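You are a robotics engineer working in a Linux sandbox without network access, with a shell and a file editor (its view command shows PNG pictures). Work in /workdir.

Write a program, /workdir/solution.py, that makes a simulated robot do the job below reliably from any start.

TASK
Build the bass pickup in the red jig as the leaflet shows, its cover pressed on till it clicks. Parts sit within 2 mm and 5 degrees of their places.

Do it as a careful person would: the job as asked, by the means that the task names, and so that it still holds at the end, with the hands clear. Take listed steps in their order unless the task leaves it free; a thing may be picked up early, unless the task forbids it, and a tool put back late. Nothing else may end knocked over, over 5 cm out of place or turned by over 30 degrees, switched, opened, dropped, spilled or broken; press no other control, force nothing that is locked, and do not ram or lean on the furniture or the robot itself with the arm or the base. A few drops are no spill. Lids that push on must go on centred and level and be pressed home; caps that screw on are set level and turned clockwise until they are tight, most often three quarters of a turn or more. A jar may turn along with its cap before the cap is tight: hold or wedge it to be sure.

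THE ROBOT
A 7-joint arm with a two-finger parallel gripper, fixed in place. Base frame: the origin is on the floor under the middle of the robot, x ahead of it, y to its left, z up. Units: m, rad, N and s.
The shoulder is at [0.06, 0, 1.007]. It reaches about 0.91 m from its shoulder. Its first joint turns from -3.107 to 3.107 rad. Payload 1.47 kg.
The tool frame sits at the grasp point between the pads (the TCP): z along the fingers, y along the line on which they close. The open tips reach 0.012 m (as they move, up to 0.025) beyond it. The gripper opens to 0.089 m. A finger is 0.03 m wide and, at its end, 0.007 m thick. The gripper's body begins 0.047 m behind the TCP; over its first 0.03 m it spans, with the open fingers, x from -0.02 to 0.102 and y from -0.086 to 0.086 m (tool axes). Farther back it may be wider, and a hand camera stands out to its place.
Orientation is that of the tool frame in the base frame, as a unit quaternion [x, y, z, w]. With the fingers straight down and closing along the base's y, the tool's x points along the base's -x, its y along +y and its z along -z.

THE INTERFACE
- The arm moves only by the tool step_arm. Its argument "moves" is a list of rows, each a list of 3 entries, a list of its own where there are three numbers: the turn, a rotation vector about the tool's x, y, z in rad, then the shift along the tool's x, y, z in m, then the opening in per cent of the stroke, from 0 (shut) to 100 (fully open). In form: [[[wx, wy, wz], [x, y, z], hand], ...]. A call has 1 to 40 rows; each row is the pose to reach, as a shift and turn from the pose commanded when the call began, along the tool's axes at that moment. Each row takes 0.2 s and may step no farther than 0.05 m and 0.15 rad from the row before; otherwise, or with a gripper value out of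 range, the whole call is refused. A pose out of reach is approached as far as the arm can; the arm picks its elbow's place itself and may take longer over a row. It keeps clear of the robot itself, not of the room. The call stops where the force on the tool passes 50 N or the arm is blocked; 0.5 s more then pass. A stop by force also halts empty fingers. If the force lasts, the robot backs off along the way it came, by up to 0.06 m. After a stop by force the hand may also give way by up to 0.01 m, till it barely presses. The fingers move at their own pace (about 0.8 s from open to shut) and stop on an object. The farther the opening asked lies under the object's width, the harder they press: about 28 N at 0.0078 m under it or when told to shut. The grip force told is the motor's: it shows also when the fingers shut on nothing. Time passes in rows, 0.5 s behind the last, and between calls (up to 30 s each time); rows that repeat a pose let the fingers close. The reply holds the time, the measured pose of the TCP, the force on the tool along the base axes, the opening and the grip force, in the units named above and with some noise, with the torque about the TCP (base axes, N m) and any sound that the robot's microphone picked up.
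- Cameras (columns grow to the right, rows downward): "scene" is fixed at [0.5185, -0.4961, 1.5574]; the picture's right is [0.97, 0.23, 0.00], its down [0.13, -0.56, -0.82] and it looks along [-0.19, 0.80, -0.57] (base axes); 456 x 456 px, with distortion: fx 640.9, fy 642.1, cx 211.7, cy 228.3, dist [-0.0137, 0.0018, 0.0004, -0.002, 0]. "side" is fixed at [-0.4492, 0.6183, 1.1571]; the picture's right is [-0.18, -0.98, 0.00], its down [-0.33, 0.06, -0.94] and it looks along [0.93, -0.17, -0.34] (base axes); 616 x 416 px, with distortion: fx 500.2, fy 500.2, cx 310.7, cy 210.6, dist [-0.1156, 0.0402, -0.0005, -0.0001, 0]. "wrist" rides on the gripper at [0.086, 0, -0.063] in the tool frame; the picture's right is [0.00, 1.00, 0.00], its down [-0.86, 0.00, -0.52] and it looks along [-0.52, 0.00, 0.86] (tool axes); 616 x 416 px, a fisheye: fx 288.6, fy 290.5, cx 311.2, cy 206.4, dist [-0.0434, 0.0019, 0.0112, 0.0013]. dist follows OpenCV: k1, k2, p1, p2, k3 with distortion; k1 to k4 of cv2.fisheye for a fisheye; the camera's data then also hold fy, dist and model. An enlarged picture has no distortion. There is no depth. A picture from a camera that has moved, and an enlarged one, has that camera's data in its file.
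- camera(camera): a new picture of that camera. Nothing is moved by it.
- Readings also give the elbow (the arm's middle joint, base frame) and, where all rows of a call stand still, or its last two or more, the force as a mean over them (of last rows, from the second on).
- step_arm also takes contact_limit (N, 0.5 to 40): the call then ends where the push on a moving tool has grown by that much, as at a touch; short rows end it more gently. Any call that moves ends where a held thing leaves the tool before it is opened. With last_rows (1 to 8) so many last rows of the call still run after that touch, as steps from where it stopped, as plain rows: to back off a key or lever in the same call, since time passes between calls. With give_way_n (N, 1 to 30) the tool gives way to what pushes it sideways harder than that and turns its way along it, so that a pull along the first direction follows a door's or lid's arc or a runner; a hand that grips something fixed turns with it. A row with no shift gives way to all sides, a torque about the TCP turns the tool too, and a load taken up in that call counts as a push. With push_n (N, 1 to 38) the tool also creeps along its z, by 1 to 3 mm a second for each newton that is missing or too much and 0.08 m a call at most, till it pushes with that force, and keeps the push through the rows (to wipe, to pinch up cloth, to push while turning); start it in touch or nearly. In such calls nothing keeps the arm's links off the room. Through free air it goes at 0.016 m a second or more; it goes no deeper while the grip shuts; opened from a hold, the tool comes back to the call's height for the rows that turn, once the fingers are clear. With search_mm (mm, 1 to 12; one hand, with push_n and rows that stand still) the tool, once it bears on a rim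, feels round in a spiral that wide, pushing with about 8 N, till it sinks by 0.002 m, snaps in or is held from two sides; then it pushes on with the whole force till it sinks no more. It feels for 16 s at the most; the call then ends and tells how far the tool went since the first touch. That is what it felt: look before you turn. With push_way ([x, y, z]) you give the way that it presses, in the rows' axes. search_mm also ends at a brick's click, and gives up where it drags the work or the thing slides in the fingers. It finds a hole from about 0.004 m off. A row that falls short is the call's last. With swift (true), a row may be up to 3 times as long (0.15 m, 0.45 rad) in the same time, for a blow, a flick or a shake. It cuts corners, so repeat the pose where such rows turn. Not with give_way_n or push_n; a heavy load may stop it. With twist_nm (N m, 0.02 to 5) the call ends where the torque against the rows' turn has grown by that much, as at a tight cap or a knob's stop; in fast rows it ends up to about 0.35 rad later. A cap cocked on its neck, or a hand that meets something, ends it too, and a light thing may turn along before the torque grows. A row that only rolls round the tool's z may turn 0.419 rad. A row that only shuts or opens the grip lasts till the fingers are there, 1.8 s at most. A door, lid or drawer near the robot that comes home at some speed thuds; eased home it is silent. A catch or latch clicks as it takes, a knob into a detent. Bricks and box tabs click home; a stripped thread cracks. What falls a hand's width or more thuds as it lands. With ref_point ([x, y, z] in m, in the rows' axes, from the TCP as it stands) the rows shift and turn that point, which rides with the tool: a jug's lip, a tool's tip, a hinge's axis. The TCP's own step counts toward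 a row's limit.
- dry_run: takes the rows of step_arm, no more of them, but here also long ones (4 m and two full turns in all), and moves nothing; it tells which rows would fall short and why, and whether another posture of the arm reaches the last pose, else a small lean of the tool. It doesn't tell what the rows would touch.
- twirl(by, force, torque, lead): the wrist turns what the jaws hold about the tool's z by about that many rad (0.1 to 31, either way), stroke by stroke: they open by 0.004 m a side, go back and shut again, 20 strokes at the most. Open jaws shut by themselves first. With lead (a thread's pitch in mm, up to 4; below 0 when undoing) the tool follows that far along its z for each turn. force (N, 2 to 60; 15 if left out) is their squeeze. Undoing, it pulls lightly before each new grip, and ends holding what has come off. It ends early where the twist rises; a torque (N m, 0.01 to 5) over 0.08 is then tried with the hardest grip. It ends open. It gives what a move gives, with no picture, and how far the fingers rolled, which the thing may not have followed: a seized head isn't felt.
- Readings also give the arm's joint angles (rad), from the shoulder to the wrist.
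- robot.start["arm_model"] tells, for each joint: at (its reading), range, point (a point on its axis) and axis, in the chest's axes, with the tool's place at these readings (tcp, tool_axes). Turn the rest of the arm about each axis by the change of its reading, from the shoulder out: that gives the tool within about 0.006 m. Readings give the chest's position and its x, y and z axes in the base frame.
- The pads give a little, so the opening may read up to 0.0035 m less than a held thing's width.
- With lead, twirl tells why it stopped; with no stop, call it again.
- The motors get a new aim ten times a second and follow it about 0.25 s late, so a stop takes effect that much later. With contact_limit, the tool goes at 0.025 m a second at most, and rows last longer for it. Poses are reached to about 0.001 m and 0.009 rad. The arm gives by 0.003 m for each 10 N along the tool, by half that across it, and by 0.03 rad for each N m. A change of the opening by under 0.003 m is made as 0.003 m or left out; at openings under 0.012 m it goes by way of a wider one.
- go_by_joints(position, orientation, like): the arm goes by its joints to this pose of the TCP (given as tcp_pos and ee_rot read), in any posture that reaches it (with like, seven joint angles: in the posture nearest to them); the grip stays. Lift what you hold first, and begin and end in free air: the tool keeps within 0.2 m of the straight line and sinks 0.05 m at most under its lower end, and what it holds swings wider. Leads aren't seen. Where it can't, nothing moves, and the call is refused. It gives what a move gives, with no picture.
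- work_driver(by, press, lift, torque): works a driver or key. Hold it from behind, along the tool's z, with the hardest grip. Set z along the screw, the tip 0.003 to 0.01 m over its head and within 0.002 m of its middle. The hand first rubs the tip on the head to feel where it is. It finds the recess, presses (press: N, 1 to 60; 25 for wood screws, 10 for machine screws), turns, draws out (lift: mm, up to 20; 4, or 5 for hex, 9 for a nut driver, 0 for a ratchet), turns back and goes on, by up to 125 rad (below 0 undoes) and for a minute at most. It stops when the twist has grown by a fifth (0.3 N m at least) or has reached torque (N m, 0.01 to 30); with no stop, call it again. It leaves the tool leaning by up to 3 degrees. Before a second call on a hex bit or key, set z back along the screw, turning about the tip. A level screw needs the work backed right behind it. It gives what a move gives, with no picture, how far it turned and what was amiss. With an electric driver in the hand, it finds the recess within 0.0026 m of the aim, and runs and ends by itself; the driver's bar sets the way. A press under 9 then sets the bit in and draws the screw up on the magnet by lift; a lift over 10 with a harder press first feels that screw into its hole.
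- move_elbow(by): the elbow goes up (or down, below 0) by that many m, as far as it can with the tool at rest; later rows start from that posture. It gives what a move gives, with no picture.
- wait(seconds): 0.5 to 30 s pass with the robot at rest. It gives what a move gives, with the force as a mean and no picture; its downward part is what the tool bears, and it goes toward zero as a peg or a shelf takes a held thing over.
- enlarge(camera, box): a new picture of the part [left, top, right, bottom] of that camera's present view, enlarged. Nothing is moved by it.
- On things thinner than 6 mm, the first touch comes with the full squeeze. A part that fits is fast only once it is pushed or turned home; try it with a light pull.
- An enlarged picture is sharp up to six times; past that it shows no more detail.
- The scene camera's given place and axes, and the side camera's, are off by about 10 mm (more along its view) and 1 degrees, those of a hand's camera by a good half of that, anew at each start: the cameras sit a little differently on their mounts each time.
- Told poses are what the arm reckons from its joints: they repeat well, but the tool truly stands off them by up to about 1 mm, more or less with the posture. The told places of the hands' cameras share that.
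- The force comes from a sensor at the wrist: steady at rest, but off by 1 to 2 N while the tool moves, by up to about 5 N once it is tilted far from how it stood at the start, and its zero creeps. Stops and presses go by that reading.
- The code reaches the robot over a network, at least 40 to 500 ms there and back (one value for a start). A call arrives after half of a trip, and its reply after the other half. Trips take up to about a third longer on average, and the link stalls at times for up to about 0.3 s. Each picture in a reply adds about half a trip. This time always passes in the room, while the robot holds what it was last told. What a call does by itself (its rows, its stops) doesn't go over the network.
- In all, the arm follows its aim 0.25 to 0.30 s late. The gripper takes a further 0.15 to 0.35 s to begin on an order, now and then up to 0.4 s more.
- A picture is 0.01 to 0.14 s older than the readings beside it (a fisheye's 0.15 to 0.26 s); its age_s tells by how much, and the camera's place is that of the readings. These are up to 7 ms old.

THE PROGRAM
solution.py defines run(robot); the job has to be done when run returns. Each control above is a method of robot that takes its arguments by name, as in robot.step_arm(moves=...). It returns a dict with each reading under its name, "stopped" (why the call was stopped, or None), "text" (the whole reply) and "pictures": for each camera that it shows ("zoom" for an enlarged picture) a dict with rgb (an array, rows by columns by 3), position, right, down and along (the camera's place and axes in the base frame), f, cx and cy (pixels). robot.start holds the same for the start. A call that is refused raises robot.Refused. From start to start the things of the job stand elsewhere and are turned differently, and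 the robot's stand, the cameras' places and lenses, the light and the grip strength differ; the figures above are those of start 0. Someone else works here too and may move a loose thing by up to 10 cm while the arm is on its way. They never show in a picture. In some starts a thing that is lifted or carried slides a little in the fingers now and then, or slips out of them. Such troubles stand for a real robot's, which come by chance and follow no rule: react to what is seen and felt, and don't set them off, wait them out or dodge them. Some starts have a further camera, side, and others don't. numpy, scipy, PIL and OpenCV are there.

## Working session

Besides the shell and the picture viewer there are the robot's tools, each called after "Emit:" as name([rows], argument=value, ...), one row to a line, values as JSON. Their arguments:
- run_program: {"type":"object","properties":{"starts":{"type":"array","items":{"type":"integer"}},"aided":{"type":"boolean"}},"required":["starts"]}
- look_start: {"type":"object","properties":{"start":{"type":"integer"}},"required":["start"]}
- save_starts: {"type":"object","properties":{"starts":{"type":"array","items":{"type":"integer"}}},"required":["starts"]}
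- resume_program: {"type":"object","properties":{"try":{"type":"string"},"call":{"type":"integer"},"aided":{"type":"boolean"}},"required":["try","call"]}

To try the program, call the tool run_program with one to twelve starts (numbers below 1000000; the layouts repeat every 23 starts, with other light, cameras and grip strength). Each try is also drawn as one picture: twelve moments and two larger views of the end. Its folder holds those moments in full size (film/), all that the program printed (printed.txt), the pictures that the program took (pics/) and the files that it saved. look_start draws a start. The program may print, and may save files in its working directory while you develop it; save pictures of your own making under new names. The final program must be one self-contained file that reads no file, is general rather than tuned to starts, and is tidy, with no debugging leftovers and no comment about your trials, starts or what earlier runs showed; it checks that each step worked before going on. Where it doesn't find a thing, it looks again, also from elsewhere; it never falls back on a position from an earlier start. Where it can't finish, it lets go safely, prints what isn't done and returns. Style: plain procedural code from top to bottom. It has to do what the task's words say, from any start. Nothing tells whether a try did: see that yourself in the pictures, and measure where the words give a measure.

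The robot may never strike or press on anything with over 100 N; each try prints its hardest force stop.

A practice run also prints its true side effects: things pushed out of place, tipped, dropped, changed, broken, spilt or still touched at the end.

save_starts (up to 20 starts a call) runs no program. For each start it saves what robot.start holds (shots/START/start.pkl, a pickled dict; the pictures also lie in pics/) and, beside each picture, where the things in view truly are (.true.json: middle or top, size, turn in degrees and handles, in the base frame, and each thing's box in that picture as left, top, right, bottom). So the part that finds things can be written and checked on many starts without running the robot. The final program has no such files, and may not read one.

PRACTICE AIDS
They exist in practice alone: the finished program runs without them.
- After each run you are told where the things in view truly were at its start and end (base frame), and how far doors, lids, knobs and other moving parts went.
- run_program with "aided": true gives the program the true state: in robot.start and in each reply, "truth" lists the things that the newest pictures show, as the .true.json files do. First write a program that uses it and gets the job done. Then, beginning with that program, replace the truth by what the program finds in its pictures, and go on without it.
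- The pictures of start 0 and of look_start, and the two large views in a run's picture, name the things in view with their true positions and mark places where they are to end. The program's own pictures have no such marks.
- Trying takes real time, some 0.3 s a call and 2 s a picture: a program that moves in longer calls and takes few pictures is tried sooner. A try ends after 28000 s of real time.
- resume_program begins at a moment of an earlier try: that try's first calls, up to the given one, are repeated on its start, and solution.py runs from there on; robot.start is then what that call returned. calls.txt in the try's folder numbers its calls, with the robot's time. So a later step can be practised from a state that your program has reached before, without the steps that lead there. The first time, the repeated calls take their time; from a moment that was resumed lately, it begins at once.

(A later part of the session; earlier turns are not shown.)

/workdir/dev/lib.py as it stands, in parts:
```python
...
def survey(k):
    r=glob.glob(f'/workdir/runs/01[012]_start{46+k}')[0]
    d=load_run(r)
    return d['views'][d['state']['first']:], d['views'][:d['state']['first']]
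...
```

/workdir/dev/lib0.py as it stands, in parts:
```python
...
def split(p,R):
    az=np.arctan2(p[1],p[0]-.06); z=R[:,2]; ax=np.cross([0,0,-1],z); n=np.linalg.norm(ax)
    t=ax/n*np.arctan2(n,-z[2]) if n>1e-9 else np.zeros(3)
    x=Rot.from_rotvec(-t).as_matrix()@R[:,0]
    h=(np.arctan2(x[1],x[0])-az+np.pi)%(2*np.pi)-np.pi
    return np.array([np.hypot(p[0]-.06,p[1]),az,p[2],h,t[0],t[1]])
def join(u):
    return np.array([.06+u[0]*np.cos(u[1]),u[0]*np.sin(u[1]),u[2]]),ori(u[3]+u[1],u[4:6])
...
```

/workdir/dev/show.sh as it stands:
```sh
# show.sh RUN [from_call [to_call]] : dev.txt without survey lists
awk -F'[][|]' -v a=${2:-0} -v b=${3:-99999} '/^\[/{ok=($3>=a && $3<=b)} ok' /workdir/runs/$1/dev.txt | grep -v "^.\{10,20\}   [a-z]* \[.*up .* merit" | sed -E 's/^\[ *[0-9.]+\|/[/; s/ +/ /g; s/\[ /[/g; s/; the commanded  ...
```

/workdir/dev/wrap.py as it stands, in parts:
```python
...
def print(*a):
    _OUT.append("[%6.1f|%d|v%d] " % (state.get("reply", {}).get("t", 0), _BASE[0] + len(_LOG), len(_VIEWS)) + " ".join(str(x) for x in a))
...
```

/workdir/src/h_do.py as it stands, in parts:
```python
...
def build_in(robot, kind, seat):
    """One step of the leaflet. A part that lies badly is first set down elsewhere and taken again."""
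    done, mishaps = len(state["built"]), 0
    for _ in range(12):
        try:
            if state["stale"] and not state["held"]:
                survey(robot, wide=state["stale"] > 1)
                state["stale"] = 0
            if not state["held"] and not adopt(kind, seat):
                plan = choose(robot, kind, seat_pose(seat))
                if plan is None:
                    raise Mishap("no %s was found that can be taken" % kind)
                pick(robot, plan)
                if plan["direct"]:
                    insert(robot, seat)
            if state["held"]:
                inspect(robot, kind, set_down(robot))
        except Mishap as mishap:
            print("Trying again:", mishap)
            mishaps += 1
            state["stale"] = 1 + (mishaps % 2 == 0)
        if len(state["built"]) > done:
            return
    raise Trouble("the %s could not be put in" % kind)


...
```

```bash
cd /workdir; cat > dev/sum.py <<'E'
import sys,re,glob
# sum.py RUNPREFIX... : one short line per pick cycle; -q hides the cycles that went smoothly
quiet='-q' in sys.argv
for r in sorted(x for a in sys.argv[1:] if a!='-q' for x in glob.glob('/workdir/runs/'+a)):
    print('##',r.split('/')[-1]); out=[]; 
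    for l in open(r+'/dev.txt'):
        m=re.match(r'\[ *([\d.]+)\|(\d+)\|v(\d+)\] +(.*)',l)
        if not m: out and out[-1].append(l.strip()[:110]); continue
        t=re.sub(r'\[ +','[',re.sub(r' +',' ',m[4])).replace('. ',' ').replace('.]',']').replace(' ]',']'); n=lambda s:re.findall(r'-?\d+\.?\d*',s)
        if not out: out.append([])
        o=out[-1]
        if t.startswith('pick'): out.append([f'{m[2]}/v{m[3]}',t.split(' cost')[0][5:],'s'+n(t.split('support')[1])[0]])
        elif t.startswith('closed'): v=n(t); o.append('cl'+v[0]+(' GAP'+v[1] if abs(float(v[1])-float(v[2]))>1 else ''))
        elif t.startswith('hold'):
            v=[float(x) for x in n(t)]
            if v[0]<0.6 or max(map(abs,v[1:4]))>1.5 or max(map(abs,v[4:]))>2: o.append('HOLD'+t[12:])
        elif t.startswith('jig'):
            v=[float(x) for x in n(t)]
            if v[0]<0.7 or max(map(abs,v[1:3]))>1.3: o.append('JIG'+t[11:])
        elif t.startswith('over'): o.append('L'+n(t)[-1])
        elif t.startswith('down'): o.append('d'+n(t)[2])
        elif t.startswith('search'): o.append('S%s(%ss)'%(n(t)[2],n(t.split(' t ')[1])[0]))
        elif t.startswith('seated'): v=n(t); o.append('seat %s/%s %s %s..%s'%(v[0],v[1],v[2],v[3],t.split('..')[-1]))
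        elif t.startswith('==='): o.append('OK@'+n(t)[0])
        elif t.startswith('base') and 'support' in t or 'up' in t and 'merit' in t and not t.startswith('insp'): pass
        elif t.startswith('real'): o.append(f'| {m[1]}s '+t)
        else: o.append(t.split('; the comm')[0].replace('Trying again','!')[:110]+';')
    for o in out:
        s=' '.join(o)
        if not quiet or not re.fullmatch(r'\S+ \w+ \[[^]]*\] s\S+ cl\S+ L\S+ d\S+( S\S+)? seat \S+ \S+ \S+ OK@\d+',s): print(s)
E
python3 dev/sum.py '015_*'
```

```text
## 015_start0
OK@19
39/v14 baseplate [53.6 0 0 0 2.8 4] s0.77 cl-0.1 L0.5 d0.5 seat 0.78/0.86 0.3 0.3..0.5 OK@47 inspected magnet [-217.8 1.5 -5.5] up [0 1 -0] merit 0.89 off [-0.5 -0.6 0];
55/v20 magnet [71.9 10 24 0 4.8 4] s0.93 cl0.2 set down magnet [-20 -150 -13.2] up [0 0.73 0.68] dz 0.4 [-0.4, -0.4, 1.0]; inspected magnet [-20.1 -154.7 -16.8] up [0 -0 1] merit 0.93 off [-3.5 -3.2 -3.6];
72/v25 magnet [12.3 0 0 0 4.8 5.5] s0.94 cl0.2 L0.0 d-0.3 seat 0.91/0.98 1.0 -0.2..1.2 OK@80
82/v28 spacer [5.6 0 18 0 4.3 5.5] s0.97 cl-0.3 HOLD 0.87 shift [0.8 -0.2 0.2] [-0.1 -2.2 0.6] L0.0 d3.4 S0.5(8.8s) seat 0.89/0.97 1.4 0.2..0.2 OK@91
93/v31 spacer [71.9 -14.7 0 0 4.3 2] s0.90 cl-0.5 HOLD 0.97 shift [-0.4 0.1 -0.3] [-0.4 3.7 0.8] set down spacer [-20.8 -149.8 -16.8] up [-0 -0 1] dz 0.4 [-0.1, 0.1, 0.4]; inspected spacer [-20.2 -149.9 -17.1] up [-0 -0 1] merit 0.89 off [0.3 -0.5 -0.3];
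109/v36 spacer [5.6 0 0 0 4.3 5.5] s0.97 cl-0.2 L0.0 d1.9 S-0.9(7.4s) seat 0.93/0.84 0.3 0.4..0.9 OK@118
120/v39 coil [22 0 0 0 7 5.5] s0.94 cl-0.5 HOLD 0.93 shift [0.7 -0 2.9] [-0 0.2 0] L0.0 d8.8 S2.8(12.3s) seat 0.96/0.98 0.4 0.6..4.2 rub from 2.9; rub to 2.5 [-0.5, -0.6, 1.2]; seat 0.95/0.96 0.5 0.6..4.1 rub from 2.5; rub to 2.1 [0.8, -0.6, 2.6]; seat 0.95/0.96 0.4 0.7..4.1 inspected coil [-0.6 12 16.5] up [0.04 -0.02 1] merit 0.83 off [-0.1 0.8 2.3];
149/v47 coil [22 4 -6 0 3 5.5] s0.93 cl0.3 L5.0 d15.9 !: the coil is not in the fingers;
173/v57 coil [22 0 0 0 7 5.5] s0.94 cl-0.4 L0.0 d17 S17.1(16.8s) L0.0 d17 S17.3(16.8s) L0.0 d17.3 S17(17.0s) set down coil [-39.7 -150.4 -12.7] up [-0 -0.02 1] dz 0.4 [-0.6, -0.3, 0.0]; inspected coil [-39.5 -150.1 -13.4] up [-0 0 1] merit 0.91 off [0.4 0.1 -0.7];
205/v65 coil [22 0 0 0 7 5.5] s0.93 cl0.3 L0.0 d16.9 S16.5(17.0s) L0.0 d17.7 S17.2(16.8s) L0.0 d17.4 S17.3(16.8s) set down coil [-38.8 -150.2 -11.8] up [-0.01 -0 1] dz 1.4 [-0.6, 0.0, -0.2]; inspected coil [-38.9 -150.5 -13.4] up [-0 -0.01 1] merit 0.92 off [-0.3 -0 -1.6];
236/v73 coil [22 0 0 0 7 5.5] s0.93 cl-0.2 L0.0 d16.8 S14.2(16.8s) L0.0 d14.6 S14.4(17.2s) L0.0 d14.3 S14.4(17.2s) set down coil [-39.1 -149.8 -12.4] up [0 -0.01 1] dz 1.0 [-0.4, 0.0, 0.2]; inspected coil [-39.2 -149.8 -13] up [-0 -0 1] merit 0.94 off [-0.1 0.1 -0.6];
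267/v81 coil [22 0 0 0 7 5.5] s0.93 cl-0.9 L0.0 d14.9 S14.9(17.4s) L0.0 d14.5 S12.1(17.2s) HOLD 0.91 shift [-1.7 0 -1.9] [-0 0.3 0.1] L0.0 d14 S13.7(17.2s) set down coil [-38.8 -149.7 -13] up [0 0 1] dz 0.8 [-0.4, 0.2, -0.4]; inspected coil [-38.8 -150.3 -13.4] up [-0 -0 1] merit 0.92 off [-0.4 -0.4 -0.4];
298/v89 coil [22 0 0 0 7 5.5] s0.94 cl-0.2 travel stopped stopped in row 5: the held thing left the tool; !: the coil is not in the fingers;
323/v100 coil [22 0 0 0 7 5.5] s0.94 cl-0.1 L0.0 d13.9 S13.7(17.0s) L0.0 d13.7 S13.5(17.2s) L0.5 d14.3 S14.1(17.2s) set down coil [-38.3 -150.4 -12.1] up [0.01 0.02 1] dz 1.3 [-0.7, -0.3, 0.0]; inspected coil [-38 -150.3 -13.1] up [0 -0.01 1] merit 0.90 off [0.3 -0.2 -1];
353/v108 coil [22 0 0 0 7 5.5] s0.93 cl0.2 L0.5 d14.1 S13.8(17.2s) L0.5 d14.2 S14.1(17.2s) L0.5 d14.2 S14.1(17.2s) HOLD 0.95 shift [-0.2 0 1.9] [-0.1 0.9 0] set down coil [-38.7 -149.9 -12.5] up [0.01 0 1] dz 1.0 [-0.4, -0.2, -0.2]; inspected coil [-39.1 -150.2 -12.9] up [-0.01 0 1] merit 0.92 off [-0.5 0.1 -0.4];
384/v116 coil [22 0 0 0 7 5.5] s0.94 cl-0.7 L0.0 d14.2 S14.2(17.2s) L0.0 d14.3 S14.1(17.2s) L0.0 d13.8 S14.1(17.2s) travel stopped stopped in row 5: the held thing left the tool; !: the coil is not in the fingers; OK@421
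423/v129 coil [22 0 0 0 4.6 5.5] s0.94 cl0.3 L4.5 d8.8 S5(17.6s) seat 0.93/0.97 0.5 0.7..1.0 OK@432 | 1106.7s real 3136 cpu 89 views 131
## 015_start6
OK@23 inspected baseplate [-197.6 -128.1 -9.8] up [-0 -0.33 0.95] merit 0.84 off [-0.4 -0.2 0.7];
48/v19 baseplate [26.4 0 0 0 8.5 5.5] s0.77 cl-0.3 L0.0 d-0.4 seat 0.67/0.97 0.4 0.2..0.3 OK@56
58/v22 magnet [12.3 0 0 0 4.8 5.5] s0.92 cl0.0 L0.0 d0.9 seat 0.94/0.99 0.7 0.5..1.6 OK@66
68/v25 spacer [5.6 0 0 0 4.3 5.5] s0.98 cl-0.0 L0.0 d3.1 S0.2(8.0s) seat 0.90/0.79 0.3 0.4..1.0 OK@77
79/v28 spacer [5.6 0 0 0 3.6 4] s0.96 cl0.2 L0.0 d2.2 S-0.5(9.1s) seat 0.92/0.92 0.5 0.6..1.0 OK@88
90/v31 coil [22 0 0 0 7 5.5] s0.94 cl0.2 L0.0 d0.9 seat 0.95/0.99 0.3 0.7..1.2 OK@98 inspected coil [278.5 72.6 -8.7] up [0.09 -0.1 0.99] merit 0.91 off [0.2 0.5 -0.6];
106/v37 coil [22 0 0 0 4.6 5.5] s0.93 cl-0.3 L5.0 d5.4 seat 0.94/1.00 0.6 0.5..0.8 OK@114 | 239.9s real 416 cpu 22 views 39
## 015_start7
OK@23 inspected baseplate [-217.9 -124.8 -7.3] up [0.13 -0.17 0.98] merit 0.80 off [0.2 -0.3 1.1];
47/v19 baseplate [53.6 -13 0 0 2.8 5.5] s0.78 cl-0.2 L1.0 d1.4 seat 0.75/0.98 0.4 -0.2..0.3 OK@55 inspected magnet [-92.1 123.5 -17] up [-0.01 -0 1] merit 0.87 off [-0.7 -0 -0.4];
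63/v25 magnet [71.9 14.7 32 0 4.3 4] s0.79 cl-0.1 HOLD 0.94 shift [0.5 -0.2 0.2] [0.2 2.6 -0.2] set down magnet [321.4 9 -16.8] up [-0 0 1] dz 0.5 [-0.1, -0.2, 0.3]; inspected magnet [320.7 9.2 -16.7] up [0.01 -0.01 1] merit 0.88 off [0.2 0.7 0.1];
81/v30 magnet [12.3 0 0 0 4.8 5.5] s0.87 cl-0.4 L0.0 d3.1 S0.1(7.6s) seat 0.97/0.98 1.5 0.3..1.9 rub from 0.1; rub to 0.0 [0.7, 0.9, 2.6]; seat 0.98/0.98 0.9 0.6..2.1 rub from 0.1; rub to 0.0 [0.2, 0.8, 2.3]; seat 0.98/0.99 0.9 0.5..2.1 inspected magnet [0.6 -1.1 5.1] up [0 -0 1] merit 0.88 off [-1.1 -0.6 0.1]; OK@108
110/v38 spacer [5.6 0 0 0 4.3 5.5] s0.99 cl0.3 L0.0 d2.4 S-0.4(8.5s) seat 0.95/0.76 0.5 0.5..0.8 OK@119
121/v41 spacer [5.6 -8 6 0 4.3 4] s0.94 cl-0.5 L0.0 d2.1 S-0.7(9.8s) seat 0.92/0.85 0.7 -1.2..1.2 OK@130
132/v44 coil [22 0 0 0 7 5.5] s0.95 cl-0.1 L0.0 d0.8 seat 0.95/0.99 0.2 0.7..1.4 OK@140
142/v47 coil [22 0 0 0 4.6 5.5] s0.95 cl-0.1 L5.5 d8.8 S5.3(17.8s) seat 0.95/0.99 0.4 0.6..0.7 OK@151 | 308.9s real 657 cpu 34 views 49
## 015_start8
OK@19
39/v14 baseplate [26.4 0 0 0 8.5 5.5] s0.75 cl-0.9 L0.0 d-0.2 seat 0.76/0.98 0.6 -0.1..0.1 OK@47
50/v17 magnet [12.3 0 18 0 4.8 5.5] s0.93 cl0.1 L0.0 d4 S1.6(8.7s) seat 0.91/1.00 1.6 1.7..4.0 rub from 2.5; rub to 0.2 [-0.2, 0.0, 1.1]; seat 0.93/1.00 1.2 0.3..2.0 rub from 0.6; rub to 0.6 [0.1, -0.1, 1.0]; seat 0.92/1.00 1.2 -0.9..1.1 OK@71
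73/v22 spacer [5.6 0 6 0 4.3 5.5] s0.98 cl0.2 L0.0 d3 S-0.1(7.8s) seat 0.86/0.56 1.0 0.3..1.7 OK@82
84/v25 spacer [5.6 0 32 0 4.3 3] s0.95 cl-0.8 L0.0 d2.5 S0.1(8.7s) seat 0.91/0.95 0.5 -0.1..0.4 OK@93
97/v28 coil [22 0 0 0 7 5.5] s0.92 cl0.4 L0.0 d0.5 seat 0.93/0.98 0.2 0.4..0.6 OK@105
107/v31 coil [22 0 0 0 4.6 5.5] s0.89 cl-0.1 L5.0 d5.9 seat 0.90/0.98 0.5 0.6..0.8 OK@115 | 233.6s real 449 cpu 21 views 33
```

```bash
cd /workdir; wc -l src/*.py; ls runs | tail -20; nproc
```

```text
  139 src/a_head.py
   97 src/b_arm.py
   63 src/c_cam.py
  155 src/d_fit.py
  160 src/e_jig.py
  235 src/f_find.py
  219 src/g_plan.py
  405 src/h_do.py
   14 src/z_main.py
 1487 total
012_start61
012_start62
012_start63
012_start64
012_start65
012_start66
012_start67
012_start68
013_start17
013_start3
013_start5
013_start9
014_start17
014_start19
014_start3
014_start6
015_start0
015_start6
015_start7
015_start8
2
```

```bash
cd /workdir; cat src/a_head.py src/b_arm.py src/c_cam.py
```

```text
"""Builds the bass pickup in the red jig: baseplate, magnet, spacers, coils, pole pieces, cover."""
import cv2
import numpy as np
from scipy.ndimage import gaussian_filter1d
from scipy.optimize import least_squares, linprog
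from scipy.spatial.transform import Rotation

MM = 0.001
DEG = np.pi / 180
UP = np.array([0.0, 0.0, 1.0])
CORNERS = [(a, b) for a in (-1, 1) for b in (-1, 1)]

# The robot.
SHOULDER = np.array([0.06, 0.0, 1.007])
STROKE = 0.0889
CAMERA_PLACE = np.array([0.086, 0.0, -0.063])
CAMERA_AXES = np.array([[0.0, -0.8561, -0.5168], [1.0, 0.0, 0.0], [0.0, -0.5168, 0.8561]])
FINGERS_DOWN = np.diag([1.0, -1.0, -1.0])
USUAL_JIG_HEIGHT = 0.76

# A shape is a list of upright prisms: x, y, half length, half width, corner radius, bottom, top (mm).
BRACKETS = [prism for a, b in CORNERS for prism in (
    (a * 57.05, b * 23.45, 2.6, 9.25, 0, 0, 3), (a * 46.3, b * 30.15, 8.2, 2.55, 0, 0, 3))]
PINS = [(a * 43.5, b * 11.5, 1.7, 1.7, 1.7, 2, 17) for a, b in CORNERS]
WALLS = [(a * 37.55, 0, 1.25, 23.8, 0, 2, 5) for a in (-1, 1)] + [prism for a, b in CORNERS for prism in (
    (a * 35.05, b * 11.45, 1.25, 4.75, 0, 2, 5), (a * 32.15, b * 23.25, 4.15, 0.55, 0, 2, 5))]
SHAPES = {
    "jig": [(0, 0, 74.9, 45.9, 5, -10, -1.3)] + BRACKETS,
    "baseplate": [(0, 0, 53.8, 26.8, 3, 0, 2)] + PINS + WALLS,
    "magnet": [(0, 0, 35.95, 6.15, 0, 0.25, 5.75)],
    "spacer": [(0, 0, 35.95, 2.8, 0, 0.2, 5.75)],
    "coil": [(0, 0, 49.2, 11, 11, 0, 12.5)],
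    "pole": [(0, 0, 4.7, 4.7, 4.7, 0.8, 20.9), (0, 0, 3.9, 3.9, 3.9, 0, 21.7)],
    "cover": [(0, 0, 52.9, 26.5, 3, 0.2, 21.4)],
    "board": [(0, 0, 255, 115, 5, -20, -12), (173, -72, 68, 36, 4, -12, -5),
              (-205, -31.5, 4, 76, 0, -12, -5), (-155, -31.5, 4, 76, 0, -12, -5)],
    "table": [(0, 300, 900, 540, 0, -60, -20)],
}
POLE_ROW = (-28.5, -9.5, 9.5, 28.5)
HOLES = {
    "coil": [(x, 0, 4.85) for x in POLE_ROW] + [(x, 0, 1.85) for x in (-43.5, 43.5)],
    "cover": [(x, y, 5.1) for x in POLE_ROW for y in (-11.5, 11.5)],
}

# Colours as logarithms, relative to the board's wood: red to green and blue to green (mean, spread), brightness (range).
COLOURS = {
    "cover": ((-0.15, 0.06), (0.24, 0.07), (-0.05, 0.65)),
    "baseplate": ((0.01, 0.14), (-0.50, 0.22), (-1.1, 1.0)),
    "coil": ((-0.17, 0.08), (0.31, 0.09), (-1.9, -0.6)),
    "magnet": ((-0.17, 0.07), (0.33, 0.08), (-1.15, -0.55)),
    "spacer": ((0.35, 0.11), (0.06, 0.10), (-1.2, -0.3)),
    "pole": ((-0.14, 0.07), (0.23, 0.09), (-0.45, 1.2)),
}
COUNTS = {"cover": 1, "baseplate": 1, "coil": 2, "magnet": 1, "spacer": 2, "pole": 8}
TOPPLED = {"coil": (np.pi / 2, 0, 0), "magnet": (np.pi / 2, 0, 0), "pole": (0, np.pi / 2, 0)}
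LEAFLET_LEAN = 32 * DEG

# The leaflet's steps: a part and its seat (mm), in the jig for the baseplate and on the baseplate for the rest.
STEPS = ([("baseplate", (0, 0, 0)), ("magnet", (0, 0, 2))] + [("spacer", (0, y, 2)) for y in (19.5, -19.5)]
         + [("coil", (0, y, 8)) for y in (11.5, -11.5)] + [("pole", (x, y, 2)) for y in (11.5, -11.5) for x in POLE_ROW]
         + [("cover", (0, 0, 2))])
# In mm: how deep the pads should and must take a part, how far over its seat its guides begin, and it may be let go.
BITES = {"baseplate": (2.8, 1.3), "magnet": (4.8, 2.5), "spacer": (4.3, 2.5), "coil": (7, 3), "pole": (8, 5), "cover": (13, 3)}
GUIDES = {"baseplate": 3, "magnet": 3, "spacer": 3, "coil": 12.5, "pole": 18.5, "cover": 22}
DROPS = {"baseplate": 1.6, "magnet": 1, "spacer": 1, "coil": 5.5, "pole": 10, "cover": 0}
STEEP = 60 * DEG
RELEASE = 4 * MM

state = {}


class Trouble(Exception):
    """A step that cannot be finished."""


class Mishap(Exception):
    """A move that went wrong, but can be tried again after a new look round."""


# ---------------------------------------------------------------- poses

def turn(vector):
    return cv2.Rodrigues(np.asarray(vector, float))[0]


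def turn_vector(rotation):
    return Rotation.from_matrix(rotation).as_rotvec()


def pose_of(position=(0, 0, 0), rotation=np.eye(3)):
    pose = np.eye(4)
    pose[:3, :3], pose[:3, 3] = rotation, position
    return pose


def inverse(pose):
    return pose_of(-pose[:3, :3].T @ pose[:3, 3], pose[:3, :3].T)


def apply(pose, points):
    return np.asarray(points) @ pose[:3, :3].T + pose[:3, 3]


def shifted(pose, shift):
    return pose_of(pose[:3, 3] + shift, pose[:3, :3])


def level_pose(position, yaw):
    return pose_of(position, turn(UP * yaw))


def yaw_of(pose):
    return np.arctan2(pose[1, 0], pose[0, 0])


def wrap(angle):
    return (angle + np.pi) % (2 * np.pi) - np.pi


def azimuth(point):
    return np.arctan2(point[1] - SHOULDER[1], point[0] - SHOULDER[0])


def unit(vector):
    return vector / np.maximum(np.linalg.norm(vector, axis=-1, keepdims=True), 1e-12)


def tool_angles(pose):
    """The tool's heading, counted from straight away from the robot, and its lean as a turn vector."""
    axis = np.cross(-UP, pose[:3, 2])
    lean = unit(axis) * np.arctan2(np.linalg.norm(axis), -pose[2, 2])
    forward = turn(-lean) @ pose[:3, 0]
    return wrap(np.arctan2(forward[1], forward[0]) - azimuth(pose[:3, 3])), lean


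def tool_pose(position, heading, lean=np.zeros(3)):
    return pose_of(position, turn(lean) @ turn(UP * (heading + azimuth(position))) @ FINGERS_DOWN)


# ---------------------------------------------------------------- the arm

def tip_reach(gap):
    """How far the fingertips stand beyond the TCP at this opening."""
    return np.sqrt(0.055 ** 2 - (0.0355 - (STROKE - gap) / 2) ** 2) - 0.030


def joint_angles(pose):
    """The elbow-up joint angles for a tool pose, or None where the arm has no comfortable reach."""
    model = state["arm"]
    heading = tool_angles(pose)[0]
    angles = np.array([azimuth(pose[:3, 3]), 0.4, 0.0, 1.8, 0.0, 0.9, -heading])
    if abs(heading) > 172 * DEG:
        return None
    for _ in range(25):
        chain, axes, points = pose_of(state["chest"]), [], []
        for axis, point, change in zip(model["axis"], model["point"], angles - model["at"]):
            axes.append(chain[:3, :3] @ axis)
            points.append(apply(chain, point))
            rotation = turn(axis * change)
            chain = chain @ pose_of(point - rotation @ point, rotation)
        tool = chain @ pose_of(model["tcp"], model["tool_axes"].T)
        error = np.r_[pose[:3, 3] - tool[:3, 3], turn_vector(pose[:3, :3] @ tool[:3, :3].T)]
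        if np.abs(error).max() < 0.001:
            inside = np.all((angles > model["range"][:, 0] + 0.12) & (angles < model["range"][:, 1] - 0.08))
            return angles if inside and angles[3] > 0.72 else None
        jacobian = np.vstack([np.cross(axes, tool[:3, 3] - points).T, np.transpose(axes)])
        jacobian[:, 2] = 0
        step = jacobian.T @ np.linalg.solve(jacobian @ jacobian.T + 1e-4 * np.eye(6), error)
        angles = angles + step / max(1.0, np.abs(step).max() / 0.4)
    return None


def take_readings(reply, trust=1.0):
    """Notes a reply. The commanded pose is not told, so its estimate is drawn toward the measured one."""
    tool = pose_of(reply["tcp_pos"], Rotation.from_quat(reply["ee_rot"]).as_matrix())
    aim = state.get("aim", tool)
    drift = turn_vector(tool[:3, :3] @ aim[:3, :3].T)
    state["aim"] = pose_of(aim[:3, 3] + trust * (tool[:3, 3] - aim[:3, 3]), turn(trust * drift) @ aim[:3, :3])
    state.update(tool=tool, gap=reply["finger_gap"], joints=np.array(reply["joint angles"]), reply=reply)


def follow(robot, path, **options):
    """Runs a list of tool poses, one a row. True if the arm got through all of them."""
    hand = float(np.clip(100 * state["opening"] / STROKE, 0, 100))
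    while path:
        back = inverse(state["aim"])
        rows = [back @ pose for pose in path[:40]]
        turned = np.cumsum([0] + [np.linalg.norm(turn_vector(a[:3, :3].T @ b[:3, :3])) for a, b in zip(rows, rows[1:])])
        count = int(np.sum(turned < 2.8))
        moves = [[turn_vector(row[:3, :3]).tolist(), row[:3, 3].tolist(), hand] for row in rows[:count]]
        reply = robot.step_arm(moves=moves, **options)
        state["aim"], path = path[count - 1], path[count:]
        complete = not reply["stopped"] and "out of reach" not in reply["text"]
        take_readings(reply, 0.4 if complete and "push_n" not in options else 1.0)
        if not complete:
            return False
    return True


def line(start, goal, stride=0.045):
    """Rows from one pose to another. The hand turns the way round that its last joint allows."""
    (heading0, lean0), (heading1, lean1) = tool_angles(start), tool_angles(goal)
    count = max(1, int(np.ceil(np.linalg.norm(goal[:3, 3] - start[:3, 3]) / stride)))
    while True:
        path = [tool_pose(start[:3, 3] + t * (goal[:3, 3] - start[:3, 3]), heading0 + t * (heading1 - heading0),
                          lean0 + t * (lean1 - lean0)) for t in np.linspace(0, 1, count + 1)]
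        steps = [np.linalg.norm(turn_vector(a[:3, :3].T @ b[:3, :3])) for a, b in zip(path, path[1:])]
        if max(steps) < 0.14:
            return path[1:]
        count += 1


def move(robot, goal, stride=0.045, rest=0, **options):
    return follow(robot, line(state["aim"], goal, stride) + [goal] * rest, **options)


def push_down(robot, force, rows=3, **options):
    """Pushes straight down with this force from where the tool stands."""
    follow(robot, [state["aim"]] * rows, push_n=force, push_way=(state["aim"][:3, :3].T @ -UP).tolist(), **options)


def go_by_joints(robot, goal):
    """Goes to a pose in free air and ends in the elbow-up posture."""
    angles = joint_angles(goal)
    if angles is None:
        return False
    try:
        reply = robot.go_by_joints(position=goal[:3, 3].tolist(), like=angles.tolist(),
                                   orientation=Rotation.from_matrix(goal[:3, :3]).as_quat().tolist())
    except robot.Refused:
        return False
    state["aim"] = goal
    take_readings(reply, 1.0 if reply["stopped"] else 0.4)
    return not reply["stopped"]


# ---------------------------------------------------------------- pictures

def make_view(picture):
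    """A picture with its camera's pose (right, down, along) and lens."""
    axes = np.stack([picture["right"], picture["down"], picture["along"]], 1)
    return {"image": picture["rgb"].astype(np.float32), "camera": pose_of(picture["position"], axes),
            "focal": np.array([picture["f"], picture.get("fy", picture["f"])]),
            "centre": np.array([picture["cx"], picture["cy"]]),
            "fisheye": picture.get("model") == "fisheye", "dist": picture.get("dist")}


def project(view, points):
    """Pixels of base-frame points. Points behind the camera land far outside the picture."""
    local = (points - view["camera"][:3, 3]) @ view["camera"][:3, :3]
    flat = local[..., :2] / np.maximum(local[..., 2:], 1e-4)
    if view["dist"] is not None:
        k = view["dist"]
        radius = np.maximum(np.linalg.norm(flat, axis=-1, keepdims=True), 1e-9)
        if view["fisheye"]:
            angle = np.arctan(radius)
            flat = flat / radius * angle * (1 + k[0] * angle ** 2 + k[1] * angle ** 4 + k[2] * angle ** 6)
        else:
            flat = flat * (1 + k[0] * np.minimum(radius, 1) ** 2 + k[1] * np.minimum(radius, 1) ** 4)
    return np.where(local[..., 2:] > 0.01, flat * view["focal"] + view["centre"], -1e4)


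def sample(image, pixels, border=cv2.BORDER_CONSTANT):
    pixels = np.clip(pixels, -1e4, 1e4).astype(np.float32)
    return cv2.remap(image, pixels[..., 0], pixels[..., 1], cv2.INTER_LINEAR, borderMode=border)


def in_picture(view, pixels, margin=3):
    return np.all((pixels > margin) & (pixels < np.array(view["image"].shape[1::-1]) - 1 - margin), axis=-1)


def plane_grid(frame, half_length, half_width, step):
    """Base-frame points of a grid in the x-y plane of a frame, as rows (y) by columns (x)."""
    x, y = np.meshgrid(np.arange(-half_length, half_length, step), np.arange(-half_width, half_width, step))
    return apply(frame, np.stack([x, y, 0 * x], -1))


def take_view(robot, points):
    """An enlarged picture from the hand's camera that covers these points. The arm has to be at rest."""
    lens = dict(state["lens"], camera=state["tool"] @ state["mount"])
    pixels = project(lens, points)
    height, width = lens["image"].shape[:2]
    half = int(np.clip(np.ptp(pixels, axis=0).max() / 2 + 6, 52, 150))
    u, v = np.clip((pixels.min(0) + pixels.max(0)) / 2, half, (width - half, height - half)).astype(int).tolist()
    reply = robot.enlarge(camera="wrist", box=[u - half, v - half, u + half, v + half])
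    view = make_view(reply["pictures"]["zoom"])
    view["tool"] = pose_of(state["tool"][:3, 3], view["camera"][:3, :3] @ CAMERA_AXES.T)
    view["camera"] = view["tool"] @ state["mount"]
    view["gap"] = state["gap"]
    return view


def looking_pose(point, distance, heading, slant=22 * DEG, lean=np.zeros(3)):
    """A tool pose from which the camera sees the point at this distance and slant to the fingers."""
    sight = state["mount"][:3, 3] + distance * np.array([-np.sin(slant), 0, np.cos(slant)])
    rotation = tool_pose(point, heading, lean)[:3, :3]
    return pose_of(point - rotation @ sight, rotation)
```

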